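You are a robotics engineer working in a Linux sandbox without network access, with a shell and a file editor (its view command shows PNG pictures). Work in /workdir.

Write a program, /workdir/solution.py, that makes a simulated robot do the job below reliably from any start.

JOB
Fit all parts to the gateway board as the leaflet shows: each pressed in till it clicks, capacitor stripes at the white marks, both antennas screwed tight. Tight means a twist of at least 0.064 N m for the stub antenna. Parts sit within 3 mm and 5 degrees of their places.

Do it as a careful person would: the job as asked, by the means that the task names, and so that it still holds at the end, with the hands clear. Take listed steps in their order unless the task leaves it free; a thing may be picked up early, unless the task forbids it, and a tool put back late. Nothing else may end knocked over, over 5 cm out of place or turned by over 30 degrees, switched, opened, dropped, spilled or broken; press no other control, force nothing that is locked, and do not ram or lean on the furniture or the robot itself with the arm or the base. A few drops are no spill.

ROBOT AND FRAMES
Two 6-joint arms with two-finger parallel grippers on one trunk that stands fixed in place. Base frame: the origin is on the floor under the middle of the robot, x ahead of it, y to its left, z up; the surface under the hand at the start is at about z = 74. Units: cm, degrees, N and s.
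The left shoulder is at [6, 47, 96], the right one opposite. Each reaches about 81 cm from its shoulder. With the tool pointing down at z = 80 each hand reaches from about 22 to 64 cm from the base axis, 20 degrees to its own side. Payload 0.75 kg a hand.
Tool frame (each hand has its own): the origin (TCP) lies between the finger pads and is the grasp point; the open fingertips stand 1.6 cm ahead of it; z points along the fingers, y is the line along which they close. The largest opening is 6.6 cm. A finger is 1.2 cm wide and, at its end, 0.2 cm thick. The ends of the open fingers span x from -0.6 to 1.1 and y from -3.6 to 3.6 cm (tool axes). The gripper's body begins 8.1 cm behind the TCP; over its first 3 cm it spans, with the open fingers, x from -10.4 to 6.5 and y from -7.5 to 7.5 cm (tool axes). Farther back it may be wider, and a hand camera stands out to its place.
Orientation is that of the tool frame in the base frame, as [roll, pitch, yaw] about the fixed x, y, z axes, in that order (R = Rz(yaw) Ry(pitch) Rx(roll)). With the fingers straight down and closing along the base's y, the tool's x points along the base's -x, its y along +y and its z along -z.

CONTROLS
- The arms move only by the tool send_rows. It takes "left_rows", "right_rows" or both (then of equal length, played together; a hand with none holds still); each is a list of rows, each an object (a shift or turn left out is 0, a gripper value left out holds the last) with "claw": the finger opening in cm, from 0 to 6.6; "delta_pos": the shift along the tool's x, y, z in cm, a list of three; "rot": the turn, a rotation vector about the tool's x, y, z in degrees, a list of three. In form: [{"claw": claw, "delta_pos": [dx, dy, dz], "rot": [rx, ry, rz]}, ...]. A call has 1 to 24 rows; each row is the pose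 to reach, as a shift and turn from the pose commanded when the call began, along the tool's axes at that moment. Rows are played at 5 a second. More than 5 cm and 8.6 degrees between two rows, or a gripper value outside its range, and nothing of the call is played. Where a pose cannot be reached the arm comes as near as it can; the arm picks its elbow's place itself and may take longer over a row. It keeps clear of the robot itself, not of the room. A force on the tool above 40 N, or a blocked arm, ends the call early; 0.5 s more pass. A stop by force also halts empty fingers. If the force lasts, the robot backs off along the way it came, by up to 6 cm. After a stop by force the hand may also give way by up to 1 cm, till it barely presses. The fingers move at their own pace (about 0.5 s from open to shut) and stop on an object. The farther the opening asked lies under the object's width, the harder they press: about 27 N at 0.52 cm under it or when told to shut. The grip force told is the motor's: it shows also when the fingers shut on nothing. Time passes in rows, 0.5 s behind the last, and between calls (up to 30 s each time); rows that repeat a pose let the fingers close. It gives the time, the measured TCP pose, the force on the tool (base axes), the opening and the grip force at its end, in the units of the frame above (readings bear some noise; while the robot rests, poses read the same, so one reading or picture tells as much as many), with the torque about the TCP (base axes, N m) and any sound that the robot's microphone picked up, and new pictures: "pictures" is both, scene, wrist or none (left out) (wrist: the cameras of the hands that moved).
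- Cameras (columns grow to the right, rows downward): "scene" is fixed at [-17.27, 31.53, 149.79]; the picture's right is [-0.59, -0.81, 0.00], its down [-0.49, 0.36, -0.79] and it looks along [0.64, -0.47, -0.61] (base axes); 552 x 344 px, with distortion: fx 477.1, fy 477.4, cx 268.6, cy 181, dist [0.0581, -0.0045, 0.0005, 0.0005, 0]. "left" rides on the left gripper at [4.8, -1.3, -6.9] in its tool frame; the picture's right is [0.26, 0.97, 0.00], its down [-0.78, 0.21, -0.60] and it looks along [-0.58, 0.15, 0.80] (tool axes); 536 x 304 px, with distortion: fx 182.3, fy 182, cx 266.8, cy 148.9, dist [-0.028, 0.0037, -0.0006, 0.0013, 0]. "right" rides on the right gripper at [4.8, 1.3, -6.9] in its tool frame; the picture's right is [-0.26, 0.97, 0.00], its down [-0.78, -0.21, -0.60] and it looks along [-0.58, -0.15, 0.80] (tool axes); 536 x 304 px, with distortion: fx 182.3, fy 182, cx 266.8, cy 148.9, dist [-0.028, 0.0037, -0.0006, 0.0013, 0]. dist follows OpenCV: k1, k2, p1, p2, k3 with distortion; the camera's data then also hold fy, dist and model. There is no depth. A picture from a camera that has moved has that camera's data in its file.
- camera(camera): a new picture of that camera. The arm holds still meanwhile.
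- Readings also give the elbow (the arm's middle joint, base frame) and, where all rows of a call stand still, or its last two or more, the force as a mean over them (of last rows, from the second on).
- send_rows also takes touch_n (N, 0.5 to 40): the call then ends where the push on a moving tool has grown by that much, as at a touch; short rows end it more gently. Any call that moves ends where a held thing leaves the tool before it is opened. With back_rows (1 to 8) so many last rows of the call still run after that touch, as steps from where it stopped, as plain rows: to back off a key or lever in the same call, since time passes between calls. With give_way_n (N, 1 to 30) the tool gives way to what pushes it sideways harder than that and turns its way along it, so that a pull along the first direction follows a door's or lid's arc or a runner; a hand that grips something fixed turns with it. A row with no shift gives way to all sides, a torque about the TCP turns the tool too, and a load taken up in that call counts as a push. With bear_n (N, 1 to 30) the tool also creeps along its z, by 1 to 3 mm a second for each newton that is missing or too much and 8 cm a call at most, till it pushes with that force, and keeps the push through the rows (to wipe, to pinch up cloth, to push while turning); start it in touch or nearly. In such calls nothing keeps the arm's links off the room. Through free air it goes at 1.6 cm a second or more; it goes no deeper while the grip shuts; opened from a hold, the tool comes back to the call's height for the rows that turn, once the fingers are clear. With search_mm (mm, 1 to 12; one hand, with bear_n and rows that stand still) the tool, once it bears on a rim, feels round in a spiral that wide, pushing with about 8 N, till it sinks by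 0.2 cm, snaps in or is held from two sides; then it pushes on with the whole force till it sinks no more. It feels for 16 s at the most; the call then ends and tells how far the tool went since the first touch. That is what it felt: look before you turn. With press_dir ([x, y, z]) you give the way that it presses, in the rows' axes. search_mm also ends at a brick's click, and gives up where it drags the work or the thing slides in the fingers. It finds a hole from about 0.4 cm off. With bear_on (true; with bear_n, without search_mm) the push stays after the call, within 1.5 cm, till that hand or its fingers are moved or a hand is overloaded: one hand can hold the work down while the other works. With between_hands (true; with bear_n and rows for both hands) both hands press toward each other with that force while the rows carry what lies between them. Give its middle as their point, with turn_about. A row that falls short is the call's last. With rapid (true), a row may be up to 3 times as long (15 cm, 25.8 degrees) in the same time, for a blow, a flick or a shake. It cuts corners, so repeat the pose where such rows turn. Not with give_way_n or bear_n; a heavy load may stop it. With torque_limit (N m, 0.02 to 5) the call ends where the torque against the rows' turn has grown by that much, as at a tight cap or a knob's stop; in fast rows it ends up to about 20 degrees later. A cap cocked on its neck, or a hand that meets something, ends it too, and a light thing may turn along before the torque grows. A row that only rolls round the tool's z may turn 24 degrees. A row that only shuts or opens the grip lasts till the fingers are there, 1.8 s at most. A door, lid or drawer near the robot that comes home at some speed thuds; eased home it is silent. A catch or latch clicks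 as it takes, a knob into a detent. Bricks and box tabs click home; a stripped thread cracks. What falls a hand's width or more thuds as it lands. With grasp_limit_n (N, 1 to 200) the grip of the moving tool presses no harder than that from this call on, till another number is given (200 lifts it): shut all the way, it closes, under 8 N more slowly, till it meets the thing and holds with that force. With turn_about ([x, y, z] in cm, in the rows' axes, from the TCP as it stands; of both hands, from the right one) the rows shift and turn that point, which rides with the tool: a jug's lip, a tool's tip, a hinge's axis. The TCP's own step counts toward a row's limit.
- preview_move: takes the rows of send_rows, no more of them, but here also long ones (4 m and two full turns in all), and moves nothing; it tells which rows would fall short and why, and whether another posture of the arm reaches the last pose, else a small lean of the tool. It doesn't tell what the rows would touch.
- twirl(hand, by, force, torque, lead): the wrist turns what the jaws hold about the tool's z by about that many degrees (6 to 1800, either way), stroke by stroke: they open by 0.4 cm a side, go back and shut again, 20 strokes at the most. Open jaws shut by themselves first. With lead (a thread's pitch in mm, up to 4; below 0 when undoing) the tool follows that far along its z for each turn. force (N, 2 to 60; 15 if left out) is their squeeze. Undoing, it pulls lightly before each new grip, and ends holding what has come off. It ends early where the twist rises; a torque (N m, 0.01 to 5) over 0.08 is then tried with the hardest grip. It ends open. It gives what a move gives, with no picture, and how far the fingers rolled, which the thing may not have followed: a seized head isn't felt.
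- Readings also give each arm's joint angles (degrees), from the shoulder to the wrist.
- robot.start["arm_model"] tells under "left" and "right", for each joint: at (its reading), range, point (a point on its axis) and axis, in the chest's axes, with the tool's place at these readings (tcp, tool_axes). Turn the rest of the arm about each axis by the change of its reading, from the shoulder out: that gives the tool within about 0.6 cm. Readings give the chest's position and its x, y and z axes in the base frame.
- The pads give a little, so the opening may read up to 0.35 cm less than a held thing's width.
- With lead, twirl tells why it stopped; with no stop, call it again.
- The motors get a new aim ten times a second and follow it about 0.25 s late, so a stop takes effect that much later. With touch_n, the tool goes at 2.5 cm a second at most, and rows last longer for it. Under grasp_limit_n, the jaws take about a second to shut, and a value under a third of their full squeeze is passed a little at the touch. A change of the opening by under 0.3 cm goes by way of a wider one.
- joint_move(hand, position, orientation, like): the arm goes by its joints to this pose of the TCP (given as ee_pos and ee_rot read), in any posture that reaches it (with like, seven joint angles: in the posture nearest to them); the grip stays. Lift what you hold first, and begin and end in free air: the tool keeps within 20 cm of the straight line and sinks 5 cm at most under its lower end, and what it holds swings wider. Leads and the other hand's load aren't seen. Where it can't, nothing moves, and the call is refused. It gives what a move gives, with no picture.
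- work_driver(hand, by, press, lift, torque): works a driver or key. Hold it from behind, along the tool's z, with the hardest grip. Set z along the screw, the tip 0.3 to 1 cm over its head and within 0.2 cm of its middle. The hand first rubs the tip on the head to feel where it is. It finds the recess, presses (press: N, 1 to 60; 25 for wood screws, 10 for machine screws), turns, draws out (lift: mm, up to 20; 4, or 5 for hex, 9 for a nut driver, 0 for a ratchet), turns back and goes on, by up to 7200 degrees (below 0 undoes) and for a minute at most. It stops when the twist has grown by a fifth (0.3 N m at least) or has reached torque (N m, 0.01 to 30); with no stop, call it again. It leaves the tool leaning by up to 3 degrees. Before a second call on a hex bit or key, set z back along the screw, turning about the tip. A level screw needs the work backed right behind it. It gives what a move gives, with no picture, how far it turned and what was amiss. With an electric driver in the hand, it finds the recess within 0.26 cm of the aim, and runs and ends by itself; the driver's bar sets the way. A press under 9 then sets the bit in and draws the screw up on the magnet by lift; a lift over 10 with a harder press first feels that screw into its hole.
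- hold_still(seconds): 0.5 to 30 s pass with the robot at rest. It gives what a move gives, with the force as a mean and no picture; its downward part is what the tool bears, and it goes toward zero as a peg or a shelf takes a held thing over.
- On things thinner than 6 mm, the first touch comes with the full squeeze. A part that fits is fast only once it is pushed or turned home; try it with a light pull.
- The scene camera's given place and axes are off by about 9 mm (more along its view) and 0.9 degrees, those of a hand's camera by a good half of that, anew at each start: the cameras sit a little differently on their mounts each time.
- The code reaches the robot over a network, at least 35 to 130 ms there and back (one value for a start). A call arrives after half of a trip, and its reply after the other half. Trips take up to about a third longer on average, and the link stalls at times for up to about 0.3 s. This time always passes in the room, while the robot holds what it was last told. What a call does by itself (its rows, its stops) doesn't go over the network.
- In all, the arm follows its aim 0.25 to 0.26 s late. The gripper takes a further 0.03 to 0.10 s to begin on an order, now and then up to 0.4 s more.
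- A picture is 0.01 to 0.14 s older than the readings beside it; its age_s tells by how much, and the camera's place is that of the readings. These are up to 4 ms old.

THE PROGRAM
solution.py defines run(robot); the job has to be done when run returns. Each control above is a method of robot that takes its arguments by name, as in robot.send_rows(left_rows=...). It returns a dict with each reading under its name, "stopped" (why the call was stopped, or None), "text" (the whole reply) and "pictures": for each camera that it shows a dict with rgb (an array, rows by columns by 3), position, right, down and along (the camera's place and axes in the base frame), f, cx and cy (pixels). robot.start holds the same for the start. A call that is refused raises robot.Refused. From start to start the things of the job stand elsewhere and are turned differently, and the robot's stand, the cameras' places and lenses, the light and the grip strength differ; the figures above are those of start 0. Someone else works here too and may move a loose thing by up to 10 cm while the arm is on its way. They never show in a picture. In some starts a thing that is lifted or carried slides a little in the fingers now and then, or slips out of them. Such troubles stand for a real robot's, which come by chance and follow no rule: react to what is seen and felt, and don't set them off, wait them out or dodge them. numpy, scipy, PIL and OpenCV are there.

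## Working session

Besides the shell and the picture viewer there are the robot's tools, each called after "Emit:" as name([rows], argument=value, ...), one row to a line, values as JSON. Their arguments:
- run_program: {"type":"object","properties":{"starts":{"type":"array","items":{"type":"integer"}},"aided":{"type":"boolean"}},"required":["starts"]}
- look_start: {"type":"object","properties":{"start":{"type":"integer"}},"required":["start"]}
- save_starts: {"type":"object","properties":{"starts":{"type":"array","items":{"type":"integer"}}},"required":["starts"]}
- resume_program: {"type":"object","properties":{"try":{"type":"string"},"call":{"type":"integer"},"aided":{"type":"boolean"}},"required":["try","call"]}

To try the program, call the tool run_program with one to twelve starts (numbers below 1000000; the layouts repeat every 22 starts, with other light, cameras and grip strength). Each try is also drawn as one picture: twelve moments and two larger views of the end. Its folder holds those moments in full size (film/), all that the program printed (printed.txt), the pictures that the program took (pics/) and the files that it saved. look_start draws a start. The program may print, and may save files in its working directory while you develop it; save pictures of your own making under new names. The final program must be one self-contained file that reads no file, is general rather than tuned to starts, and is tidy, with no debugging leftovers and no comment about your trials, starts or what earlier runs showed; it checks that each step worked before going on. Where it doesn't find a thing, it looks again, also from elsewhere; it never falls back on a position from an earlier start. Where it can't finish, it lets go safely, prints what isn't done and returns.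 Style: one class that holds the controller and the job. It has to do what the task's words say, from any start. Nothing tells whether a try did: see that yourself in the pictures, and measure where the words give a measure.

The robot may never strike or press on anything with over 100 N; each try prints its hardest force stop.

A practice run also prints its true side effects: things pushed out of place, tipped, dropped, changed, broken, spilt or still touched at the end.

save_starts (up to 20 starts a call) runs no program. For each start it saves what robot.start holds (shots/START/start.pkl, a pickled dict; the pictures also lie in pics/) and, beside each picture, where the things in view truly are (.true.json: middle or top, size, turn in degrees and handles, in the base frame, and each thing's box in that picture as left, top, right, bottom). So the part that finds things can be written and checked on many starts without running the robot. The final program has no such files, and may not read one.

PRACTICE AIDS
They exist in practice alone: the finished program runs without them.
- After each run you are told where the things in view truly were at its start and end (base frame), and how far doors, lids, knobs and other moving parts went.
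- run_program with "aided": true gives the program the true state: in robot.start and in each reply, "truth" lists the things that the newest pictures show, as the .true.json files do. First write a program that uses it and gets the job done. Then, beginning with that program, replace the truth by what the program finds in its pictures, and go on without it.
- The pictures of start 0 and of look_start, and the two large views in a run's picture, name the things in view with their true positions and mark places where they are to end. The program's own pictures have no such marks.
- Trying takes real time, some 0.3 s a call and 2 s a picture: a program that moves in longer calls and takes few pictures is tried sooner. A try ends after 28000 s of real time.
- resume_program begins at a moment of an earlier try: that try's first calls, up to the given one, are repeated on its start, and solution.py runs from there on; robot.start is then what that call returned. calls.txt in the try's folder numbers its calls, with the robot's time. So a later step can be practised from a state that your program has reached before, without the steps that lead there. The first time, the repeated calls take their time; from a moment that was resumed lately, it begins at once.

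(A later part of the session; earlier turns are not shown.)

```bash
cd /workdir; cat src/m_motion.py
```

```text
# ---------------------------------------------------------------- the controller and the job

class GatewayAssembler:
    """Drives both arms, keeps a calibrated picture of the bench and fits the parts one by one."""

    def __init__(self, robot):
        self.robot = robot
        self.rng = np.random.default_rng(0)
        self.arms = {hand: Record(command=None, in_step=False, claw=OPEN, offsets=np.zeros(6), base=np.eye(4),
                                  mount=MOUNT[hand], mount_fits=[], board_fits=[], lag_data=[], lag=LAG_PRIOR.copy(),
                                  trim=np.zeros(6), masks={}, held=None, mat_colours=[], grip_middles=[0])
                     for hand in HANDS}
        self.station = self.leaflet = None
        self.parts, self.sounds, self.vacated, self.setbacks = [], [], [], []
        self.calibration = np.zeros(36)
        self.take(robot.start)
        for arm in self.arms.values():
            arm.command = arm.reading

    # ------------------------------------------------------------ readings and motion

    def take(self, reply):
        """Notes the readings of a reply."""
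        self.reply = reply
        lines = " ".join(line for line in reply.get("text", "").splitlines() if line.startswith("heard"))
        self.heard = re.findall("snap|pop", lines)
        self.sounds += self.heard
        for hand, arm in self.arms.items():
            axes = Rotation.from_euler("xyz", reply[hand + "_ee_rot"], degrees=True).as_matrix()
            arm.reading = pose(reply[hand + "_ee_pos"], axes)
            coarse = np.delete(reply[hand + "_joint angles"], 2) * JOINT_SIGN[hand] - JOINT_ZERO
            exact = joints_near(hand, arm.reading, coarse)
            arm.q = exact if np.abs(exact - coarse).max() < 1.5 else coarse
            arm.width = reply[hand + "_grip_width"]
            arm.force = np.array(reply.get(hand + "_mean force") or reply[hand + "_wrist_force"], float)
        return reply

    def moved(self, hand, reply, command):
        """Notes the outcome of a move; one that was stopped or that lost the held part is trouble."""
        arm = self.arms[hand]
        self.take(reply)
        arm.command = command
        if reply["stopped"] or "out of reach" in reply["text"]:
            self.lose_step(hand)
        if arm.held and arm.width < max(arm.held.gripped - 0.45, arm.held.gripped / 2):
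            self.place_of(arm.held)
            self.forget(arm.held)
            arm.held = None
            raise Trouble("the %s hand lost its part" % hand)
        if "pop" in self.heard and not (arm.held and "snap" in self.sounds):
            self.note_pop(hand)
        if reply["stopped"]:
            raise Trouble("the %s arm was stopped: %s" % (hand, reply["stopped"]))

    def lose_step(self, hand):
        """Notes that the robot's command is no longer known exactly, and guesses it from the readings."""
        arm = self.arms[hand]
        arm.trim = np.zeros(6)
        arm.command, arm.in_step = forward(hand, self.aim_for(hand, arm.q, 0)), False

    def tool_at(self, hand, q):
        arm = self.arms[hand]
        return arm.base @ forward(hand, q + arm.offsets)

    def tool(self, hand):
        """Where the tool truly is."""
        return self.tool_at(hand, self.arms[hand].q)

    def joints_for(self, hand, tool, like):
        """The joint readings at which the tool truly has this pose."""
        arm = self.arms[hand]
        return joints_near(hand, inverse(arm.base) @ tool, like + arm.offsets) - arm.offsets

    def aim_for(self, hand, q, travel):
        """The joint command that comes to rest at q after this travel, against weight and friction."""
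        arm = self.arms[hand]
        return q + arm.trim - (arm.lag * lag_terms(q, np.clip(np.ones(6) * travel / 0.15, -1, 1))).sum(1)

    def learn_lag(self, hand, aim, travel):
        """Refits the model of how far each joint trails its command."""
        arm = self.arms[hand]
        arm.lag_data = arm.lag_data[-80:] + [(lag_terms(arm.q, np.sign(travel)), arm.q - aim, np.abs(travel) > 1)]
        terms, lags, moved = (np.array(column) for column in zip(*arm.lag_data))
        for j in range(6):
            use = moved[:, j] & (np.abs(lags[:, j] - terms[:, j] @ LAG_PRIOR[j]) < 1.5)
            a, b = terms[use, j], lags[use, j]
            arm.lag[j] = np.linalg.solve(a.T @ a + 2 * np.eye(4), a.T @ b + 2 * LAG_PRIOR[j])

    def send(self, hand, commands, claw=None, look=False):
        """Plays commanded poses as rows, with more between where the steps are long; with look, gives the view at the end."""
        arm = self.arms[hand]
        if claw is not None:
            arm.claw = float(np.clip(claw, 0, OPEN))
        poses = [arm.command]
        for command in commands:
            start, step = poses[-1], difference(command, poses[-1])
            count = int(max(np.linalg.norm(step[:3]) / 4.8, np.linalg.norm(step[3:]) / 8.4)) + 1
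            poses += [nudged(start, step * i / count) for i in range(1, count)] + [command]
        batches = np.array_split(poses[1:], (len(poses) + 22) // 24)
        for batch in batches:
            rows = [{"claw": arm.claw, "delta_pos": step[:3, 3].tolist(), "rot": turn_vector(step[:3, :3]).tolist()}
                    for step in inverse(arm.command) @ batch]
            pictures = "wrist" if look and batch is batches[-1] else "none"
            self.moved(hand, self.robot.send_rows(**{hand + "_rows": rows}, pictures=pictures), batch[-1])
        return self.view_of(hand) if look else None

    def follow(self, hand, path, free=True, force=None, **options):
        """Moves through joint readings and eases into the last; what it misses that by in free air trims later commands."""
        arm = self.arms[hand]
        last = path[-1] - [arm.q, *path][-2]
        size = np.abs(last * JOINT_LEVERS).max()
        path = [*path[:-1], *(path[-1] - last * left / size for left in (1.4, 0.3) if size > 1.6 * left), path[-1]]
        length = np.linalg.norm(np.diff([arm.q, *path], axis=0) * JOINT_LEVERS, axis=1).sum()
        arm.trim = arm.trim * np.exp(-length / 4)
        aims, travel = [], np.zeros(6)
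        for before, q in zip([arm.q, *path], path):
            travel = np.where(travel * (q - before) > 0, travel, 0) + q - before
            aims.append(self.aim_for(hand, q, travel) + (self.wind_up(hand, q, *force) if force else 0))
        view = self.send(hand, forward(hand, np.array(aims)), **options)
        if np.abs((path[-1] - arm.q) * JOINT_LEVERS).max() > 2.5:
            self.lose_step(hand)
            raise Trouble("the %s arm did not get where it was sent" % hand)
        if free and arm.in_step and length > 2:
            self.learn_lag(hand, aims[-1], travel)
        if free:
            arm.trim = np.clip(arm.trim + (0.4 if length > 2 else 0.7) * (path[-1] - arm.q), -0.6, 0.6)
        return view

    def straight_path(self, hand, q, goal, stride):
        """Joint readings along a straight line from q to a true pose, or None if the arm cannot follow it."""
        start = self.tool_at(hand, q)
        step = difference(goal, start)
        count = int(np.ceil(max(np.linalg.norm(step[:3]) / stride, np.linalg.norm(step[3:]) / 5.5, 0.01)))
        path = [q]
        for i in range(1, count + 1):
            path.append(self.joints_for(hand, nudged(start, step * i / count), path[-1]))
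        path = np.array(path)
        if np.isnan(path).any() or np.abs(np.diff(path, axis=0)).max() > 20 or joint_room(path[1:]).min() < -5:
            return None
        return path[1:]

    def slopes(self, hand, q, inner):
        """How a frame that rides on the tool shifts and turns for a degree of each joint."""
        return difference(self.tool_at(hand, q + 0.01 * np.eye(6)) @ inner, self.tool_at(hand, q) @ inner).T * 100

    def small_change(self, hand, goal, inner, level=False):
        """The joint changes that take a frame on the tool to a goal; the wrist stands in for large joints that would barely move."""
        arm = self.arms[hand]
        change = self.joints_for(hand, goal @ inverse(inner), arm.q) - arm.q
        if np.isnan(change).any():
            raise Trouble("the %s hand cannot reach its goal" % hand)
        still = np.abs(change) < np.array([0.25, 0.1, 0.3, 0, 0, 0]) * (1 + 4 * level)
        slopes = self.slopes(hand, arm.q, inner) * np.array([1, 1, 0.05 if level else 0.4, 0.02, 0.02, 0.02])[:, None]
        change[~still] += np.linalg.lstsq(slopes[:, ~still], slopes[:, still] @ change[still], rcond=None)[0]
        return np.where(still, 0, change)

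    def creep(self, hand, goal, inner, level=False, **options):
        """A short, exact move of a frame that rides on the tool."""
        change = self.small_change(hand, goal, inner, level)
        count = int(np.linalg.norm((goal - self.tool(hand) @ inner)[:3, 3]) / 0.8) + 1
        return self.follow(hand, self.arms[hand].q + np.outer(np.arange(1, count + 1) / count, change), **options)

    def line_up(self, hand, goal, inner, tolerance, way=EZ, **options):
        """Brings a frame that rides on the tool onto the line that runs this way through its goal, at the height that it has."""
        for attempt in range(4):
            error = (goal - self.tool(hand) @ inner)[:3, 3]
            drop = way * error[2] / way[2]
            if np.linalg.norm(error - drop) < tolerance * (1 + attempt / 3):
                break
            self.creep(hand, shifted(goal, -drop), inner, level=np.linalg.norm(error - drop) < 0.35, **options)

    def dip(self, hand, inner, height, **options):
        """Takes a frame on the tool up or down to a height by the shoulder alone, whose arc is known exactly."""
        q, rise = self.arms[hand].q, height - (self.tool(hand) @ inner)[2, 3]
        return self.follow(hand, [q + np.eye(6)[1] * rise / self.slopes(hand, q, inner)[2, 1]], **options)

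    def hop(self, hand, inner, height):
        """Lifts a frame on the tool off what it touches, to at least this height."""
        for more in (0.1, 0.2, 0.35, 0.5):
            if (self.tool(hand) @ inner)[2, 3] < height:
                self.dip(hand, inner, height + more, free=False)

    def touch_down(self, hand, goal, inner, beyond):
        """Lowers a frame on the tool through its goal and that much farther."""
        self.line_up(hand, goal, inner, 0.035, self.slopes(hand, self.arms[hand].q, inner)[:3, 1])
        self.dip(hand, inner, goal[2, 3] - beyond, free=False)

    def wind_up(self, hand, q, inner, force):
        """By how much each joint's command must lead for a frame on the tool to push with this force."""
        return np.degrees(np.degrees(force @ self.slopes(hand, q, inner)[:3]) / 100 / JOINT_STIFFNESS)

    def bear(self, hand, inner, force, shifts=((0, 0, 0),)):
        """Presses with a frame that rides on the tool, while the wrist shifts it sideways from where it is."""
        arm = self.arms[hand]
        slopes, push = self.slopes(hand, arm.q, inner), self.wind_up(hand, arm.q, inner, force)
        sideways = np.linalg.pinv(slopes[:, 3:] * np.array([1, 1, 0.05, 0.02, 0.02, 0.05])[:, None])[:, :3]
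        path = arm.q + np.c_[np.zeros((len(shifts), 3)), np.array(shifts) @ sideways.T]
        steps = np.diff(path, axis=0, prepend=[arm.q])
        aims = np.array([self.aim_for(hand, q, np.r_[push[:3], step[3:]]) for q, step in zip(path, steps)]) + push
        self.send(hand, forward(hand, np.r_[[(joints_near(hand, arm.command, arm.q) + aims[0]) / 2], aims]))

    def swing(self, hand, q):
        """Goes by the joints to these joint readings."""
        arm = self.arms[hand]
        travel, arm.trim = q - arm.q, np.zeros(6)
        aim = self.aim_for(hand, q, travel)
        command = forward(hand, aim)
        angles = Rotation.from_matrix(command[:3, :3]).as_euler("xyz", degrees=True)
        like = np.insert((aim + JOINT_ZERO) * JOINT_SIGN[hand], 2, 0.0)
        self.moved(hand, self.robot.joint_move(hand=hand, position=command[:3, 3].tolist(), orientation=angles.tolist(),
                                               like=like.tolist()), command)
        arm.in_step = True
        self.learn_lag(hand, aim, travel)

    def obstacles(self, without=None):
        """Everything that the hands must keep clear of."""
        things = [placed(body, np.eye(4)) for body in [PLINTH, *COLUMNS]] + [placed(LEAFLET, self.leaflet)]
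        things += [placed(body, self.station) for body in CARRIER + TRAYS + POCKETS + WALLS + FIXTURES]
        return things + [placed(body, part.place) for part in self.parts if part is not without and part.state != "held"
                         for body in part.kind.bulk]

    def hand_points(self, hand, width=None):
        """Points on a hand and on what it holds, and the room that each should keep."""
        arm = self.arms[hand]
        points, margins = hand_skin(arm.mount, arm.width if width is None else width)
        load = apply(arm.held.in_hand, skin(arm.held.kind.hull, 0.8)) if arm.held else np.zeros((0, 3))
        return np.r_[points, load], np.r_[margins, np.zeros(len(load))]

    def posture(self, hand, tools):
        """The joint readings best suited for true tool poses, and the room that they leave the joints."""
        arm = self.arms[hand]
        both = postures(hand, inverse(arm.base) @ tools) - arm.offsets
        room = joint_room(both)
        merit = np.where(room < 0, -999, np.minimum(room, 15) - 0.1 * np.abs(np.nan_to_num(both[..., 3])))
        best = merit.argmax(-1)[..., None]
        return np.take_along_axis(both, best[..., None], -2)[..., 0, :], np.take_along_axis(room, best, -1)[..., 0]

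    def rise(self, hand, q, height, stride=3.0):
        """Joint readings on the way up from q until the tool is at this height: straight, or by the shoulder."""
        tool = self.tool_at(hand, q)
        climb = height - tool[2, 3]
        if climb < 0.05:
            return np.array([q])
        path = self.straight_path(hand, q, shifted(tool, climb * way_in(tool) / way_in(tool)[2]), stride)
        if path is None:
            lever = np.linalg.norm((tool[:3, 3] - SHOULDER[hand])[:2])
            path = q - np.outer(np.linspace(0, np.degrees(climb / lever), int(climb / 3) + 2)[1:], np.eye(6)[1])
        return np.r_[[q], path]

    def find_way(self, hand, q):
        """Joint readings up from the present ones, across, and down to q, as low and direct as the obstacles allow."""
        arm = self.arms[hand]
        points, obstacles = self.hand_points(hand), self.obstacles()
        best = (0.3, None)
        for tuck, height in itertools.product((0, 0.5, 1), (0, 8, 11, 14, 17, 20, 24, 28, 34)):
            up, down = (self.rise(hand, end, TABLE_HEIGHT + height) for end in (arm.q, q))
            corners = [up[-1], *(end[-1] + tuck * TUCKING * (PARKED - end[-1]) for end in (up, down) if tuck), down[-1]]
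            across = np.concatenate([np.linspace(a, b, int(np.abs(b - a).max() / 3) + 2) for a, b in zip(corners, corners[1:])])
            tools = self.tool_at(hand, across)
            wanted = np.minimum(1 + np.minimum(*(np.abs(across - across[i]).max(1) for i in (0, -1))) / 8, 2.5)
            if clearance(tools[::4], *points, obstacles, 1.0).min() > best[0]:
                room = (clearance(tools, *points, obstacles, 2.5) / wanted).min()
                best = max(best, (room, (up[1:], corners, down[-2::-1])), key=lambda way: way[0])
                if room >= 1:
                    break
        if best[1] is None:
            raise Trouble("no free way for the %s hand" % hand)
        return best[1]

    def travel(self, hand, q, onward=(), **options):
        """Goes to joint readings, and then on along a path.

        Moves by the joints settle a command that is not known exactly, and take the wrist through its straight pose."""
        path, corners, down = (list(piece) for piece in self.find_way(hand, q))
        if not self.arms[hand].in_step:
            self.follow(hand, path or corners[:1])
            path = []
            with contextlib.suppress(self.robot.Refused):
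                self.swing(hand, corners[0])
        for a, b in zip(corners, corners[1:]):
            if a[4] * b[4] < 0:
                before, after = a + np.outer(np.clip((a[4] - np.sign(a[4]) * np.array([14, -14])) / (a[4] - b[4]), 0, 1), b - a)
                self.follow(hand, path + joint_steps(hand, a, before), free=False)
                self.swing(hand, after)
                path, a = [], after
            path += joint_steps(hand, a, b)
        return self.follow(hand, path + down + list(onward), **options)

    def park(self, hand):
        """Takes an arm out of the other one's way."""
        if np.abs(self.arms[hand].q - PARKED).max() > 3:
            self.travel(hand, PARKED)

    def use(self, hand):
        self.park(HANDS[hand == "left"])

    def rest(self, hand, claw=None, **options):
        """Leaves the arm at ease where it is; the fingers may get another opening."""
        return self.send(hand, [forward(hand, self.aim_for(hand, self.arms[hand].q, 0))], claw, **options)
```

```bash
cd /workdir; cat src/q_handle.py src/r_screw.py
```

```text
    # ------------------------------------------------------------ handling a part

    def go_over(self, hand, tool, height, **options):
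        """Travels to that much short of a true pose, coming down the last stretch straight; gives the view from there."""
        q, room = self.posture(hand, shifted(tool, height * way_in(tool)))
        if room < 0:
            raise Trouble("the %s hand cannot get there" % hand)
        down = self.rise(hand, q, self.tool_at(hand, q)[2, 3] + 1.5)[::-1]
        return self.travel(hand, down[0], down[1:], look=True, **options)

    def lift(self, hand, height, **options):
        """Draws the hand up from where it is."""
        return self.follow(hand, self.rise(hand, self.arms[hand].q, self.tool(hand)[2, 3] + max(height, 0.1), 1.2)[1:], **options)

    def pick(self, part, carry):
        """Takes a loose part up."""
        hand, kind, arm = carry.hand, part.kind, self.arms[carry.hand]
        tool, tip = part.place @ carry.hold, pose(FINGERTIP)
        roomy = all(clearance(shifted(tool, 2.5 * way_in(tool))[None], *self.hand_points(hand, width), self.obstacles(), 0.5) >= 0.5
                    for width in np.linspace(carry.opening, OPEN, 3))
        self.use(hand)
        if arm.claw != (OPEN if roomy else carry.opening):
            self.rest(hand, OPEN if roomy else carry.opening)
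        view = self.go_over(hand, tool, 2.5)
        if self.is_gone(part, [view]):
            self.perceive([view])
            raise Trouble("the %s has been moved" % kind.name)
        patches = self.patches_at([view], middle_of(kind, part.place), self.others(part), 3.2)
        if patches:
            prior = np.diag(1 / np.square([0.2, 0.2, 0.05, 0.7, 0.7, 4]))
            part.place = fit_edges(kind, part.place, patches, prior)
        tool, part.examined = part.place @ carry.hold, False
        above = shifted(tool, way_in(tool)) @ tip
        self.rest(hand, carry.opening)
        self.creep(hand, above, tip)
        self.line_up(hand, above, tip, 0.08)
        thin = part.flat and np.ptp(apply(part.place, kind.hull.vertices)[:, 2]) < 0.8
        for attempt in range(3):
            self.creep(hand, shifted(tool, -(0.2 * thin + 0.08 * attempt) * EZ) @ tip, tip, free=not thin)
            if (self.tool(hand) @ tip - tool @ tip)[2, 3] < 0.1:
                break
        self.line_up(hand, tool @ tip, tip, 0.09, free=not thin)
        before = inverse(self.tool(hand)) @ part.place
        self.sounds.clear()
        self.rest(hand, 0 if carry.rough else carry.width - 1)
        if not (arm.width > 0.6 * carry.width if carry.rough else -0.35 < arm.width - carry.width < 0.15):
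            self.let_go(hand, carry.opening)
            raise Trouble("the %s is not gripped as it should be" % kind.name)
        part.state, arm.held, part.gripped, part.in_hand = "held", part, arm.width, self.centred(hand, part, before)
        seen = self.refit_held(hand, self.lift(hand, 3.0, look=True), fresh=True)
        if not carry.rough and (not seen or angle_of(part.in_hand[:3, :3] @ carry.hold[:3, :3]) > 20):
            raise Trouble("the %s does not sit in the hand as planned" % kind.name)

    def centred(self, hand, part, in_hand):
        """A part's pose in the hand once the fingers have squared it up."""
        faces = part.kind.bulk[0].planes[:, :3] @ in_hand[:3, :3].T
        closing = faces[faces[:, 1].argmax()]
        if part.kind.cylinder and abs(in_hand[1, 2]) < 0.7:
            closing = unit(EY - in_hand[1, 2] * in_hand[:3, 2])
        middle = pose(part.kind.bulk[0].vertices.mean(0))
        shift = np.median(self.arms[hand].grip_middles) - (in_hand @ middle)[1, 3]
        return nudged(in_hand @ middle, np.r_[shift * EY, np.degrees(np.cross(closing, EY))]) @ inverse(middle)

    def refit_held(self, hand, view, fresh=False):
        """Checks how a part sits in the hand: closely after a fresh grasp, later only for a clear slip; tells if it shows."""
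        part = self.arms[hand].held
        kind, place, axes = part.kind, view.tool @ part.in_hand, np.kron(np.eye(2), view.tool[:3, :3])
        patches, free = [patch_of(view, middle_of(kind, place), 3.6, doubts=["green"])], axes[:, [0, 2, 4]].T

        def fitted(start, shift, swing):
            prior = axes @ np.diag(1 / np.square([shift, 0.07, shift, 0.2, swing, 0.2])) @ axes.T
            return fit_edges(kind, start, patches, prior)

        def merit(steps):
            return rough_scores(kind, moved(kind, place, steps @ free), patches, 0.06) - np.square(steps / (2, 2, 50)).sum(1)

        near = fitted(place, *((0.06, 0.5) if part.flat else (0.15, 3)))
        far = fitted(moved(kind, place, best_of(merit, np.array([0.3, 0.3, 8]), 5, 100, self.rng)[0] @ free), 0.15, 3)
        (old, most), (new, more) = (fine_score(kind, spot, patches) for spot in (near, far))
        new *= min(most / max(more, 0.1), 1)
        slid = new > max(old + 0.25 * most, 0.45 * most) and np.abs(apply(far, kind.hull.vertices) - apply(near, kind.hull.vertices)).max() > 0.25
        place = far if slid else near if fresh else place
        if kind.name == "capacitor" and (fresh or slid):
            turned, part.stripe = capacitor_aligned(place, patches)
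            place = turned if part.stripe > CLEAR_STRIPE else place
        if fresh and part.flat and old > 0.7 * most:
            self.arms[hand].grip_middles.append(apply(inverse(view.tool) @ near, kind.bulk[0].vertices.mean(0))[1])
        part.in_hand = self.centred(hand, part, inverse(view.tool) @ place)
        return not belies(kind, place, patches[0], -0.1)

    def let_go(self, hand, opening, pushing=False):
        """Opens the fingers where they are, with the arm at ease or still pushing, and draws them up."""
        self.arms[hand].held = None
        if pushing:
            self.send(hand, [self.arms[hand].command], opening)
        else:
            self.rest(hand, opening)
        self.lift(hand, 3.5)

    def lay_down(self, part, carry):
        """Sets the held part down on the mat."""
        hand, kind = carry.hand, part.kind
        self.refit_held(hand, self.go_over(hand, carry.goal @ inverse(part.in_hand), 1.2))
        self.creep(hand, shifted(carry.goal, -0.15 * EZ), part.in_hand, free=False)
        if self.place_of(part)[2, 3] > carry.goal[2, 3] + 0.08:
            self.creep(hand, shifted(carry.goal, -0.25 * EZ), part.in_hand, free=False)
        part.place = laid(kind, self.place_of(part), TABLE_HEIGHT)
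        part.state, part.flat, part.examined = "loose", True, False
        self.let_go(hand, carry.release)

    def board_shift(self, view):
        """The transform from where the board is to where the arm's model has it in the posture of this view."""
        fit = measure_board(view, inverse(self.station) @ view.camera, (0.25, 0.25, 0.1, 0.3, 0.3, 0.5),
                            self.board_blockers(), self.rng)
        shift, tip = view.camera @ inverse(self.station @ fit.camera), apply(view.tool, FINGERTIP)
        trusted = fit.found >= max(30, 0.55 * fit.tried) and np.linalg.norm(apply(shift, tip) - tip) < 0.6
        return shift if trusted else np.eye(4)

    def sight_socket(self, part, carry, view):
        """The pose of the held part's seat as the arm's model has it here, from a view of the board."""
        self.refit_held(carry.hand, view)
        return self.board_shift(view) @ self.goal_of(part, carry)

    def goal_of(self, part, carry):
        return pose(self.seat_of(part.kind, carry.socket)[:3, 3], carry.goal[:3, :3])

    def clicked(self):
        """Whether something has clicked home since the sounds were cleared, and has not come out again."""
        return self.sounds[-1:] == ["snap"]

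    def note_pop(self, hand):
        """A seated part has been heard to come out: the one nearest to the hand is to be pushed home anew."""
        tip = apply(self.tool(hand), FINGERTIP)
        clipped = [part for part in self.seated() if part.kind.name != "antenna"]
        for part in sorted(clipped, key=lambda part: np.linalg.norm(middle_of(part.kind, part.place) - tip))[:1]:
            part.fast = False

    def feel_in(self, part, hand, seat, depth, tries):
        """Sets the held part down where its socket's mouth most likely is, till it sinks in; tells whether it did."""
        odds, level = OFFSET_ODDS, depth
        for attempt in range(tries):
            mouth = shifted(seat, OFFSETS[(catches(OFFSETS[:, None] - OFFSETS) @ odds).argmax()] + level * EZ)
            if attempt:
                self.hop(hand, part.in_hand, max(self.place_of(part)[2, 3], mouth[2, 3]) + 0.15)
            self.touch_down(hand, mouth, part.in_hand, 0.35)
            offs = [(self.place_of(part) - seat)[:3, 3]]
            for force in (4, 9, 15, 20):
                self.bear(hand, part.in_hand, -force * EZ, self.pull(part, mouth) + WIGGLE[-1 if force < 9 else 0:])
                offs.append((self.place_of(part) - seat)[:3, 3])
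                astray = min(np.linalg.norm((part.place - aim)[:2, 3]) for aim in (mouth, seat)) > 0.2
                if self.clicked() or offs[-1][2] < depth - 0.3 and not astray:
                    return True
                if force > 9 and (astray or offs[-1][2] > offs[1][2] - 0.12):
                    break
            odds = odds * (1 - catches(OFFSETS - np.array(offs)[:, None]).max(0))
            level = np.clip(offs[0][2], depth, depth + 0.3)
        return False

    def pull(self, part, aim):
        """The sideways shift that draws the held part back toward the pose that it is aimed at."""
        return np.clip((aim - self.place_of(part))[:3, 3] * (0.8, 0.8, 0), -0.15, 0.15)

    def press_home(self, part, hand, seat):
        """Pushes a part that has entered its socket till it clicks; tells whether it did."""
        entered, screwed = self.place_of(part), part.kind.name == "antenna"
        if not self.clicked():
            self.creep(hand, shifted(entered, (seat - entered)[2, 3] * EZ), part.in_hand, free=False)
        for force in () if screwed else (7, 12, 16, 20, 24, 28):
            if self.clicked() or (self.place_of(part) - seat)[2, 3] < -0.5:
                break
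            self.bear(hand, part.in_hand, -force * EZ, [self.pull(part, entered)])
        self.bear(hand, part.in_hand, -3 * EZ)
        return (self.place_of(part) - seat)[2, 3] < 0.3 if screwed else self.clicked()

    def insert(self, part, carry):
        """Presses the held part into its socket."""
        hand, kind = carry.hand, part.kind
        depth = SOCKETS[carry.socket][2] - kind.seat[2]
        over = depth * EZ - 0.15 * self.station[:3, 0] * ("plug" in kind.name)
        if kind.name == "capacitor" and part.stripe < CLEAR_STRIPE:
            raise Trouble("the capacitor's stripe cannot be made out")
        view = self.go_over(hand, shifted(carry.goal, over) @ inverse(part.in_hand), 1.2)
        self.setbacks.append(Record(point=middle_of(kind, carry.goal), hand=hand, axes=self.tool(hand)[:3, :3]))
        for tries in (4, 8):
            seat = self.sight_socket(part, carry, view)
            view = self.creep(hand, shifted(seat, over + 0.4 * EZ), part.in_hand, look=True)
            seat = self.sight_socket(part, carry, view)
            try:
                inside = self.feel_in(part, hand, seat, depth, tries) and (
                    self.press_home(part, hand, seat) or self.stands_in(part, hand, seat, depth))
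            except Trouble:
                inside = self.clicked()
                if not inside:
                    raise
            if inside:
                part.state, part.socket, part.place, part.turns = "seated", carry.socket, self.goal_of(part, carry), 0
                part.fast, self.parts = self.clicked() and kind.name != "antenna", self.others(part) + [part]
                return self.let_go(hand, carry.release, pushing=True)
            view = self.lift(hand, depth + 1.2 - (self.place_of(part) - seat)[2, 3], look=True)
        raise Trouble("the %s does not go into %s" % (kind.name, carry.socket))

    def stands_in(self, part, hand, seat, depth):
        """Whether a look shows the held part upright and well inside its socket."""
        self.refit_held(hand, self.rest(hand, look=True))
        off = difference(self.place_of(part), seat)
        return np.linalg.norm(off[:2]) < 0.25 and off[2] < depth - 0.25 and np.linalg.norm(off[3:5]) < 9

    def press_top(self, part):
        """Pushes a part that stands in its socket home with the shut fingertips; if it stays proud, it counts as loose."""
        tip, obstacles, options = pose(FINGERTIP), self.obstacles(part), []
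        tools = pose(apply(part.place, part.kind.height * EZ), ATTITUDES) @ inverse(tip)
        for hand in HANDS:
            room = clearance(tools, *hand_skin(self.arms[hand].mount, 0), obstacles, 0.5)
            costs = self.awkwardness(hand, tools) + slant(tools[:, :3, 2]) / 10 + 20 * (0.5 - room)
            options.append((costs.min(), hand, tools[costs.argmin()]))
        hand, tool = min(options, key=lambda option: option[0])[1:]
        self.use(hand)
        self.rest(hand, 0)
        top = self.board_shift(self.go_over(hand, tool, 2.2)) @ tool @ tip
        self.sounds.clear()
        self.creep(hand, shifted(top, 1.2 * EZ), tip)
        with contextlib.suppress(Trouble):
            self.touch_down(hand, top, tip, 0)
            for force in (8, 15, 21, 26, 30):
                if not self.clicked() and (self.tool(hand) @ tip - top)[2, 3] > -0.6:
                    self.bear(hand, tip, -force * EZ)
        gap = (self.tool(hand) @ tip - top)[2, 3]
        part.fast = self.clicked() or -0.6 < gap < 0.15
        if not part.fast and gap > 0:
            part.state, part.place, part.flat, part.examined = "loose", shifted(part.place, gap * EZ), False, True
        elif not part.fast:
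            self.forget(part)
        self.lift(hand, 3.5)
        self.rest(hand, OPEN)

    def put_aside(self, hand):
        """Lays the held part down on free mat: on one of its sides if the hand can, else as it is held or from an upright hand."""
        part, obstacles = self.arms[hand].held, self.obstacles()
        as_held = [resting(part.kind.hull.vertices, np.zeros(3), up) for up in (self.place_of(part)[2, :3], -part.in_hand[2, :3])]
        for rests, gap in ((part.kind.rests, 0), (as_held, 0), (as_held, 0.5), (as_held, 1.5)):
            places = shifted(self.staging_places(part, rests), gap * EZ)
            tools = places @ inverse(part.in_hand)
            for i in np.argsort(self.awkwardness(hand, tools))[:60]:
                opening = self.free_opening(hand, tools[i], part.gripped + 0.1, obstacles)
                if opening:
                    return self.lay_down(part, Record(hand=hand, goal=places[i], release=opening))
        raise Trouble("no place for the %s" % part.kind.name)

    # ------------------------------------------------------------ screwing an antenna on

    def plan_strokes(self, part):
        """The hand, the hold and the range of angles for the longest easy strokes on an antenna: on its nut if there is room."""
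        obstacles, angles, options = self.obstacles(part), np.arange(360, -360, -STROKE_STEP), []
        for hand, lean, (height, width) in itertools.product(HANDS, (0, 15, -15, 24, -24, 32, -32, 40, -40), ANTENNA_GRIPS):
            axes = about(EY, lean) @ DOWN
            hold = pose(height * EZ - axes @ STROKE_GRIP, axes)
            tools = pose(part.place[:3, 3], about(EZ, angles)) @ hold
            q, costs = self.posture(hand, tools)[0], self.awkwardness(hand, tools)
            good = np.isfinite(costs) & (np.abs(np.diff(q, axis=0, append=q[-1:])).max(1) < 20)
            for opening, room in ((1.6, 0), (STROKE_OPENING, 0.3)):
                good &= clearance(tools, *hand_skin(self.arms[hand].mount, opening), obstacles, 0.5) > room
            for first, count in itertools.product(range(45), range(5, 24, 2)):
                if good[first:first + count].all():
                    mine = costs[first:first + count]
                    options.append(Record(cost=30 / (count - 1) ** 0.5 + mine.mean() + mine.max() / 2 + height, hand=hand,
                                          hold=hold, width=width, angles=angles[first:first + count]))
        if not options:
            raise Trouble("no hand can turn the antenna")
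        return min(options, key=lambda option: option.cost)

    def stroke_path(self, strokes, axis):
        """The joint readings along a stroke that tightens."""
        return self.posture(strokes.hand, pose(axis, about(EZ, strokes.angles)) @ strokes.hold)[0]

    def stroke(self, strokes, axis, usual=None):
        """Turns the antenna under a light push and goes back open; gives the twists read, and whether they rose well over the
        usual ones. Without these, the fingers stay open, which shows the twist of the arm's own friction."""
        hand, arm, foot = strokes.hand, self.arms[strokes.hand], inverse(strokes.hold)
        path, twists, stiff = self.stroke_path(strokes, axis), [], False
        start = self.tool_at(hand, path[0]) @ foot
        self.creep(hand, start, foot)
        self.line_up(hand, start, foot, 0.1)
        if usual is not None:
            self.rest(hand, 0)
            if abs(arm.width - strokes.width) > 0.3:
                raise Trouble("the antenna is not between the fingers")
        for end in range(3, len(path) + 1, 2):
            self.follow(hand, path[end - 2:end], False, force=usual is not None and (foot, -3 * EZ))
            twists.append(self.reply[hand + "_ft_torque"][2])
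            if arm.width < 0.6:
                raise Trouble("the fingers slid off the antenna")
            stiff = usual is not None and (twists - usual[:len(twists)])[-3:].sum() > min(3, len(usual)) * TIGHT_TWIST
            if stiff:
                break
        self.rest(hand, STROKE_OPENING)
        self.follow(hand, self.stroke_path(strokes, axis + 0.2 * EZ)[end - 2::-1])
        return twists, stiff

    def tighten(self, part):
        """Screws down an antenna that stands on its jack, till it is stiff in two strokes running."""
        strokes = self.plan_strokes(part)
        hand, stiff_before = strokes.hand, False
        self.use(hand)
        self.rest(hand, STROKE_OPENING)
        view = self.go_over(hand, self.tool_at(hand, self.stroke_path(strokes, part.place[:3, 3])[0]), 1.5)
        shift = self.board_shift(view)
        axis = (shift @ part.place)[:3, 3]
        easy, last_turn = [self.stroke(strokes, axis)[0]], part.turns + 5
        while not part.fast and part.turns < last_turn:
            twists, stiff = self.stroke(strokes, axis, np.median(easy, 0))
            part.turns += len(twists) * 2 * STROKE_STEP / 360
            part.fast, stiff_before = stiff and stiff_before and part.turns > THREAD_TURNS, stiff
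            easy += [] if stiff or part.turns > THREAD_TURNS else [twists]
        self.lift(hand, 6.5)
```

```bash
cd /workdir; cat src/p_plan.py src/s_job.py src/o_find.py
```

```text
    # ------------------------------------------------------------ planning

    def seat_of(self, kind, socket):
        return self.station @ pose(kind.seat + (*SOCKETS[socket][0], 0))

    def staging_places(self, part, rests):
        """Poses in which a part could be laid down on free mat, to be taken up anew."""
        spots = grid(np.arange(25, 46, 1.5), np.arange(-62, 46, 1.5), TABLE_HEIGHT + 0.3)
        room = np.min([(spots @ o.normals.T + o.heights).max(1) for o in self.obstacles(part)], 0)
        crowded = 6 * np.maximum(6 - room, 0) + 999 * (room < 3.2)
        chosen = {np.argmin(np.linalg.norm(spots[:, :2] - wish, axis=1) + crowded) for wish in ((30, 0), (35, -30), (36, 25))}
        spins = pose(rotation=about(EZ, np.arange(0, 360, 20)))
        return np.concatenate([pose(spots[i] - 0.3 * EZ) @ spins @ rest for rest in rests for i in chosen])

    def reach_room(self, hand, tools):
        """The room that true tool poses leave the joints, in degrees; beyond reach it falls with the distance."""
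        wrists = apply(inverse(self.arms[hand].base), tools[:, :3, 3] - HAND_LENGTH * tools[:, :3, 2])
        beyond = np.linalg.norm(wrists - SHOULDER[hand], axis=1) - UPPER_ARM - FOREARM
        return np.where(beyond > 0, -15 - 5 * beyond, self.posture(hand, tools)[1])

    def awkwardness(self, hand, tools):
        """How ill true tool poses suit an arm for fine work; infinite where it cannot do it."""
        q, room = self.posture(hand, tools)
        room = np.minimum(room, self.posture(hand, shifted(tools, 3 * EZ))[1])
        reach = np.linalg.norm((tools[:, :3, 3] - SHOULDER[hand])[:, :2], axis=1)
        cants = np.degrees(np.arcsin(np.abs(tools[:, 2, 1]).clip(0, 1)))
        cost = ((slant(tools[:, :3, 2]) / 32) ** 2 + (cants / 14) ** 2 + np.maximum(12 - room, 0) ** 2 / 20
                + np.maximum(reach - 50, 0) / 8 + np.maximum(25 - np.abs(q[:, 4]), 0) / 5
                + np.maximum(50 - q[:, 2], 0) ** 2 / 100)
        return np.where(room > 2, cost, np.inf)

    def plan(self, part, sockets):
        """The first carry on the best route of a part into one of these sockets, or with none to a free spot."""
        kind, grasps, obstacles = part.kind, grasps_of(part.kind), self.obstacles(part)
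        seats = [(socket, self.seat_of(kind, socket) @ pose(rotation=spin)) for socket in sockets for spin in kind.symmetry[:4]]
        places = np.array([part.place] + [seat for _, seat in seats] + list(self.staging_places(part, kind.rests)))
        seated = (np.arange(len(places)) > 0) & (np.arange(len(places)) <= len(seats))
        goals = seated if sockets else np.arange(len(places)) > 0
        usual = pose([grasp.places[grasp.cost.argmin()] for grasp in grasps], [grasp.axes for grasp in grasps])
        ups = places[:, 2, :3]
        leans = np.degrees(np.arccos(np.clip(-ups @ usual[:, :3, 2].T, -1, 1)))
        cants = np.degrees(np.arcsin(np.abs(ups @ usual[:, :3, 1].T).clip(0, 1)))
        able = np.nonzero((leans < 58) & (cants < np.where(np.arange(len(places)) == 0, 50, 35)[:, None]))
        tools = places[able[0]] @ usual[able[1]]
        costs = np.full((2, *leans.shape), np.inf, np.float32)
        for i, hand in enumerate(HANDS):
            costs[i][able] = self.awkwardness(hand, tools) * (1 + 0.5 * seated[able[0]])
        costs[:, 1 + len(seats):] += TOPPLE_TOLL * (len(kind.bulk) == 2 and kind.name != "heat sink") * (ups[1 + len(seats):, 2:] > 0.9)
        if kind.name == "capacitor":
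            top_in_sight = unit((usual @ MOUNT["right"])[:, :3, 3] - kind.height * EZ)[:, 2] > 0.55
            costs[:, seated[:, None] & ~top_in_sight] = np.inf
        for p, place in enumerate(places[:1 + len(seats)]):
            for setback in self.setbacks_at(kind, place):
                if setback.hand:
                    costs[HANDS.index(setback.hand), p, angle_of((place @ usual)[:, :3, :3] @ setback.axes.T) < 25] += 4
        costs[:, 0] += (0 if part.flat else 1) * leans[0] / 20
        known = {}

        def snugness(p, g):
            if (p, g) not in known:
                own = [placed(body, places[p]) for body in kind.bulk[1:]]
                known[p, g] = tip_costs(grasps[g], places[p], obstacles + own, 0.12 if seated[p] else 0.02)
            return known[p, g]

        checked = {}
        for _ in range(600):
            route = cheapest_route(costs, goals, REGRASP_TOLL)
            if route is None:
                break
            fresh = [carry for carry in route if carry not in checked]
            if not fresh:
                carry = checked[route[0]]
                carry.socket = seats[route[0][3] - 1][0] if seated[route[0][3]] else None
                carry.more = len(route) - 1
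                return carry
            for h, g, a, b in fresh:
                grasp, hand = grasps[g], HANDS[h]
                rating = grasp.cost + snugness(a, g) + snugness(b, g)
                hold = pose(grasp.places[rating.argmin()], grasp.axes)
                openings = [self.free_opening(hand, places[p] @ hold, grasp.width, obstacles) if np.isfinite(rating.min())
                            else grasp.width if np.isfinite(snugness(p, g).min()) else None for p in (a, b)]
                for p, opening in zip((a, b), openings):
                    if opening is None:
                        costs[h, p, g] = np.inf
                if None not in openings:
                    costs[h, b if a == 0 and not seated[b] else a, g] += rating.min() + 2 * (openings[0] < grasp.width + 1)
                    checked[h, g, a, b] = Record(hand=hand, hold=hold, width=grasp.width, opening=openings[0],
                                                 release=openings[1], goal=places[b], rough=False)
        return None

    def free_opening(self, hand, tool, width, obstacles):
        """The opening with which a hand can come down to this pose and close without touching anything, or None."""
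        tools = shifted(tool, np.outer([0, 1.5], way_in(tool)))

        def free(opening):
            return clearance(tools, *hand_skin(self.arms[hand].mount, opening), obstacles, 0.5).min() > -0.01

        if self.posture(hand, tools)[1].min() > 1 and free(width):
            return next(filter(free, np.minimum(width + np.array([1.4, 0.9, 0.5]), OPEN)), None)
        return None

    def plan_snatch(self, part):
        """A rough grasp, askew if need be, for a part that lies where no proper one is possible."""
        kind, obstacles = part.kind, self.obstacles(part)
        points, margins = hand_skin(np.eye(4), 0)
        finger = np.arange(len(FINGER_SKIN))

        def holds(hand, start, steps):
            axes = turn(steps[:, :3]) @ start
            spans = kind.hull.vertices @ axes[:, :, 1].T
            tips = kind.bulk[0].vertices.mean(0) + (axes[:, :, ::2] @ steps[:, 3:, None])[..., 0]
            tips += axes[:, :, 1] * ((spans.min(0) + spans.max(0)) / 2 - (tips * axes[:, :, 1]).sum(1))[:, None]
            hold, opening = pose(tips, axes) @ pose(-FINGERTIP), np.ptp(spans, axis=0) + 0.8
            tools = part.place @ hold
            room = clearance(tools, *(rows[2 * len(finger):] for rows in hand_skin(self.arms[hand].mount, 0)), obstacles, 0.3)
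            for side in (1, -1):
                room = np.minimum(room, clearance(tools @ pose(np.outer(side * opening / 2, EY)), points[finger] * (1, side, 1),
                                                  margins[finger], obstacles, 0.3))
            flaws = (np.maximum(-room, 0) + np.maximum(opening - OPEN, 0) + np.maximum(4 - self.reach_room(hand, tools), 0) / 10)
            cost = askew_cost(kind, hold) + (np.abs(tools[:, 2, 1]) / 0.3) ** 2 + 3 * (0.3 - room) + 60 * flaws
            for setback in self.setbacks_at(kind, part.place):
                cost += 4 * (setback.hand == hand and angle_of(tools[:, :3, :3] @ setback.axes.T) < 20)
            return cost, hold, opening, flaws

        options = []
        for hand in HANDS:
            starts = part.place[:3, :3].T @ ATTITUDES
            starts = starts[self.posture(hand, pose(middle_of(kind, part.place), ATTITUDES) @ pose(-FINGERTIP))[1] > 0]
            if len(starts):
                for start in starts[np.argsort(holds(hand, starts, np.tile([0, 0, 0, 0, 0.2], (len(starts), 1)))[0])[:6]]:
                    step = best_of(lambda steps: -holds(hand, start, steps)[0], (8, 8, 8, 0.4, 0.4), 8, 80, self.rng)[0]
                    cost, hold, opening, flaws = (value[0] for value in holds(hand, start, step[None]))
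                    if flaws < 0.08 and cost < 30:
                        options.append(Record(cost=cost, hand=hand, hold=hold, opening=min(opening, OPEN), rough=True,
                                              width=np.ptp(kind.bulk[0].vertices, axis=0)[np.abs(hold[:3, 1]).argmax()]))
        return min(options, key=lambda option: option.cost, default=None)

    # ------------------------------------------------------------ the job

    def seated(self):
        return [part for part in self.parts if part.state == "seated"]

    def free_sockets(self, kind):
        return [socket for socket in kind.sockets if all(part.socket != socket for part in self.seated())]

    def setbacks_at(self, kind, place):
        """What has gone wrong before with a part at this place."""
        return [setback for setback in self.setbacks if np.linalg.norm(setback.point - middle_of(kind, place)) < 1.5]

    def open_sockets(self, kind):
        """The free sockets for a kind of part that have not been tried too often."""
        return [socket for socket in self.free_sockets(kind) if len(self.setbacks_at(kind, self.seat_of(kind, socket))) < 5]

    def prepare(self):
        """Finds the station, calibrates both arms on it and looks over the bench."""
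        self.locate_station()
        self.calibrate_arm("right", [(0, 0, 1.5), (0, -3, 1.5), (0, 4, 1.5), (0, -8, 1.5), (-3, 8, 1.5), (3, -3, 1.5),
                                     (-3, 0, 1.5), (3, 8, 1.5)])
        self.calibrate_arm("left", [(0, 14, 1), (0, 12, 1), (0, 10, 1), (0, 14, 1), (2, 20, 0), (2, 30, 0)])
        self.perceive(self.sweep(self.bench_spots(), 28))

    def next_part(self, kinds):
        """The most promising loose part of one of these kinds, or else one that may turn out to be such."""
        def setbacks(part):
            return len(self.setbacks_at(part.kind, part.place))

        colours = [colour for family in FAMILIES for kind in kinds if kind.colour in family for colour in family]
        loose = [part for part in self.parts if part.state == "loose" and setbacks(part) < 6]
        likely = [part for part in loose if any(part.kind is kind for kind in kinds)]
        likely = likely or [part for part in loose if part.kind.colour in colours and not part.examined]
        return min(likely, key=lambda part: setbacks(part) - part.examined / 2 - part.match / 4, default=None)

    def search(self, kinds, thorough):
        """Looks for missing parts: near where one has vanished, or else everywhere, and then with a fresh mind."""
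        bench, board = self.bench_spots(), apply(self.station, grid(np.arange(-7.5, 8, 3), np.arange(-13.5, 14, 3), 1))
        if self.vacated:
            point = self.vacated.pop()
            bench, board = (spots[np.linalg.norm(spots - point, axis=1) < 12] for spots in (bench, board))
        elif thorough:
            self.setbacks.clear()
            for part in self.parts:
                part.examined = False
        self.perceive(self.sweep(bench, 21))
        if not self.next_part(kinds):
            self.perceive(self.sweep(board, 17), board_too=True)

    def advance(self, part, sockets):
        """Takes a loose part one stage on: a close look, a carry to a better place, or into one of these sockets."""
        setback = Record(point=middle_of(part.kind, part.place), hand=None)
        failures = sum(earlier.hand is not None for earlier in self.setbacks_at(part.kind, part.place))
        self.setbacks.append(setback)
        if not part.examined:
            if any(found.examined for found in self.examine(part)):
                self.setbacks.pop()
            return
        plans = [lambda: self.plan(part, sockets[:1]), lambda: sockets[1:] and self.plan(part, sockets[1:]),
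                 lambda: self.plan_snatch(part)]
        carry = next(filter(None, (plan() for plan in (plans[::-1] if failures % 3 == 2 else plans))), None)
        if carry is None:
            part.examined = False
            return self.make_room(part) if sockets else None
        setback.hand, setback.axes = carry.hand, (part.place @ carry.hold)[:3, :3]
        earlier = self.setbacks_at(part.kind, part.place)
        self.pick(part, carry)
        self.setbacks = [setback for setback in self.setbacks if all(setback is not other for other in earlier)]
        if carry.rough:
            self.put_aside(carry.hand)
        elif carry.socket is None:
            self.lay_down(part, carry)
        else:
            self.insert(part, carry)

    def make_room(self, part):
        """Takes away the nearest loose neighbour of a part that cannot be grasped."""
        def nearest():
            distances = {np.linalg.norm((other.place - part.place)[:3, 3]): other
                         for other in self.others(part) if other.state == "loose"}
            if min(distances, default=99) > 10:
                raise Trouble("no way to grasp the %s" % part.kind.name)
            return distances[min(distances)]

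        if not nearest().examined:
            self.advance(nearest(), [])
        self.advance(nearest(), [])

    def recover(self):
        """After trouble: eases the arms, lifts them clear and lays down what they hold."""
        for hand, arm in self.arms.items():
            for last_try in (False, False, False, True):
                try:
                    if arm.held and last_try:
                        self.forget(arm.held)
                        self.let_go(hand, arm.width + 1)
                    if arm.held or not arm.in_step or arm.claw == 0:
                        self.rest(hand, None if arm.held or arm.claw else arm.width + 1)
                        self.lift(hand, 2.5)
                    if arm.held:
                        self.put_aside(hand)
                    break
                except (Trouble, self.robot.Refused) as trouble:
                    self.note(trouble)

    def note(self, trouble):
        print("At %.0f s: %s." % (self.reply["clock"], trouble))

    def attempt(self, action, *arguments):
        """Does something and recovers if it goes wrong; tells whether it went well."""
        try:
            action(*arguments)
            return True
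        except (Trouble, self.robot.Refused) as trouble:
            self.note(trouble)
            self.recover()
            return False

    def fit_step(self, kinds):
        """Does one step of the leaflet, as far as it can be done."""
        sweeps, self.setbacks = 0, []
        for _ in range(25 + 15 * sum(len(kind.sockets) for kind in kinds)):
            slack = [part for part in self.seated() if not part.fast and part.turns < 3 * THREAD_TURNS]
            wanted = [kind for kind in kinds if self.open_sockets(kind)]
            part = self.next_part(wanted)
            if self.reply["clock"] > TIME_LIMIT:
                return
            if slack:
                self.attempt(self.tighten if slack[0].kind.name == "antenna" else self.press_top, slack[0])
            elif part:
                self.attempt(self.advance, part, self.open_sockets(part.kind))
            elif wanted and sweeps < 4:
                sweeps += not self.vacated
                self.attempt(self.search, wanted, sweeps > 1)
            else:
                return

    def work(self):
        """The whole job; ends with the hands empty and clear, and says what is not done."""
        if any(self.attempt(self.prepare) for _ in range(3)):
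            for kinds in STEPS * 2:
                self.fit_step(kinds)
            for hand in HANDS:
                any(self.attempt(self.park, hand) for _ in range(3))
        undone = ["%s in %s" % (kind.name, socket) for kind in MODELS for socket in self.free_sockets(kind)]
        undone += ["tightening of " + part.socket for part in self.seated() if not part.fast]
        print("Not done: %s." % ", ".join(undone) if undone else "All parts clicked in, and both antennas are tight.")
    # ------------------------------------------------------------ finding the parts

    def place_of(self, part):
        """A part's pose; one in a hand goes with that hand."""
        for hand, arm in self.arms.items():
            if arm.held is part:
                part.place = self.tool(hand) @ part.in_hand
        return part.place

    def on_board(self, point):
        return (np.abs(apply(inverse(self.station), point)[:2]) < (9.2, 14.7)).all()

    def site_at(self, point, others):
        """What a part near this point can rest on."""
        def near(things, reach):
            return [thing for thing in things if (thing.normals @ point + thing.heights).max() < reach]

        ground = near([placed(body, self.station) for body in TRAYS + CARRIER], 3.5)
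        under = [body.high[2] for body in ground if np.isfinite(entry(body.body, apply(inverse(body.place), point + 9 * EZ), -EZ))]
        props = [placed(body, self.station) for body in POCKETS] + [placed(LEAFLET, self.leaflet)]
        props += [placed(part.kind.hull, part.place) for part in others]
        local = np.abs(apply(inverse(self.station), point)[:2] - (1.5, 0))
        mid_tray = local[0] < 6 and 21 < local[1] < 42
        return Record(floor=max(under, default=TABLE_HEIGHT), ground=ground,
                      may_lean=bool(near(props, 2.8) or (ground and not mid_tray)))

    def patches_at(self, views, point, others, radius=4.2):
        """The pieces round a point of the views that show it best."""
        views = sorted((view for view in views if shows(view, point, 2)),
                       key=lambda view: np.linalg.norm(view.camera[:3, 3] - point) - 12 * shows(view, point, 16))
        screens, doubts = ((), ["green"]) if self.on_board(point) else ([(CARRIER[0], self.station)], PLAIN)
        patches = [patch_of(view, point, radius, others, screens, doubts) for view in views[:4]]
        return [patch for patch in patches if patch]

    def others(self, part):
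        return [other for other in self.parts if other is not part]

    def forget(self, part):
        """Notes that a part has left its place, near which it is to be sought."""
        self.parts = self.others(part)
        self.vacated.append(middle_of(part.kind, part.place) * (1, 1, 0) + (TABLE_HEIGHT + 1) * EZ)

    def is_gone(self, part, views):
        """Whether one of these views shows that a part is not where it was."""
        patches = self.patches_at(views, middle_of(part.kind, part.place), self.others(part), 3.2)
        return any(belies(part.kind, part.place, patch) for patch in patches)

    def perceive(self, views, board_too=False):
        """Brings the list of loose parts in line with these views; gives the parts that are new."""
        layers = [(view, view.scenery, TABLE_HEIGHT) for view in views]
        layers += [(view, board_scenery(view, self.station), self.station[2, 3]) for view in views if board_too]
        for part in [part for part in self.parts if part.state == "loose"]:
            if self.is_gone(part, views):
                self.forget(part)
        found, tried = [], []
        for _ in range(3):
            blobs = sorted((blob for view, *layer in layers for blob in blobs_in(view, self.parts, *layer)), key=lambda b: -b.worth)
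            count = len(found)
            for blob in blobs:
                pixel = project(blob.view.lens, apply(inverse(blob.view.camera), blob.point)).astype(int)
                if covered_by(blob.view, found[count:], 0.5)[pixel[1], pixel[0]] or any(
                        blob.colours == old.colours and np.linalg.norm(blob.point - old.point) < 1.2 for old in tried):
                    continue
                tried.append(blob)
                part = self.part_at(blob, views, board_too and self.on_board(blob.point))
                if part:
                    self.parts.append(part)
                    found.append(part)
            if len(found) == count:
                break
        return found

    def part_at(self, blob, views, on_board):
        """The loose part that a blob shows, if any; on the board, only parts that are missing are looked for."""
        known = [part.kind for part in self.parts if on_board or part.state != "loose"]
        kinds = [kind for kind in MODELS if kind.colour in blob.colours and blob.area < 6 * kind.area
                 and sum(other is kind for other in known) < len(kind.sockets)]
        patches = self.patches_at(views, blob.point, self.parts)
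        if not kinds or not patches:
            return None
        fit = recognise(kinds, blob, self.site_at(blob.point, self.parts), patches, self.rng)
        close = sum(patch.scale > 9 for patch in patches)
        foot = apply(inverse(self.station) @ fit.place, fit.kind.hull.vertices)[:, 2].min()
        if on_board:
            plausible = (foot < 1.7 and fit.score > 0.3 * fit.most
                         and edge_support(fit.kind, fit.place, patches) > (0.5 if close > 1 else 0.4))
        else:
            plausible = (foot < TRAY_LEVEL + 1.2 and not self.on_board(middle_of(fit.kind, fit.place))
                         and fit.score > (0.3 if close else 0.05) * fit.most)
        if not plausible or fit.most < 0.4 * fit.kind.area:
            return None
        return Record(kind=fit.kind, place=fit.place, flat=fit.flat, match=fit.score / fit.most, state="loose",
                      examined=close > 1)

    def examine(self, part):
        """Looks at a part closely from two sides, and from more till its telling faces have been seen; gives what it finds there."""
        middle, views, hands, found = middle_of(part.kind, part.place), [], HANDS, []

        def dislike(sights, q):
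            if not views:
                return 0.5 * np.abs(slant(sights) - 30) + 8 * sights @ unit(sum(unseen, 0.01 * EZ))
            if len(views) > 1:
                return np.maximum(slant(sights) - 55, 0) + 60 * sights @ unseen[0]
            apart = np.degrees(np.arccos(np.clip(sights @ unit(middle - views[0].camera[:3, 3]), -1, 1)))
            return np.maximum(slant(sights) - 45, 0) - np.minimum(apart, 50)

        while part and len(views) < 4:
            unseen = [face for face in telling_faces(part.kind, part.place)
                      if all(unit(view.camera[:3, 3] - middle) @ face < 0.3 for view in views)]
            if len(views) > 1 and not unseen:
                break
            hand, q = self.viewpoint(hands, middle, (12.5, 14, 16, 19), dislike, part)
            if len(views) > 1 and unit((self.tool_at(hand, q) @ self.arms[hand].mount)[:3, 3] - middle) @ unseen[0] < 0.3:
                break
            views, hands = views + [self.look_from(hand, q)], [hand]
            if len(views) == 1 and self.is_gone(part, views):
                return self.perceive(views, self.on_board(middle))
            if len(views) > 1:
                self.parts = [other for other in self.others(part) if all(other is not new for new in found) and (
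                    other.state != "loose" or other.examined or np.linalg.norm(middle_of(other.kind, other.place) - middle) > 5)]
                found = self.perceive(views, self.on_board(middle))
                part = next((new for new in found if np.linalg.norm(middle_of(new.kind, new.place) - middle) < 1.5), None)
        return found
```

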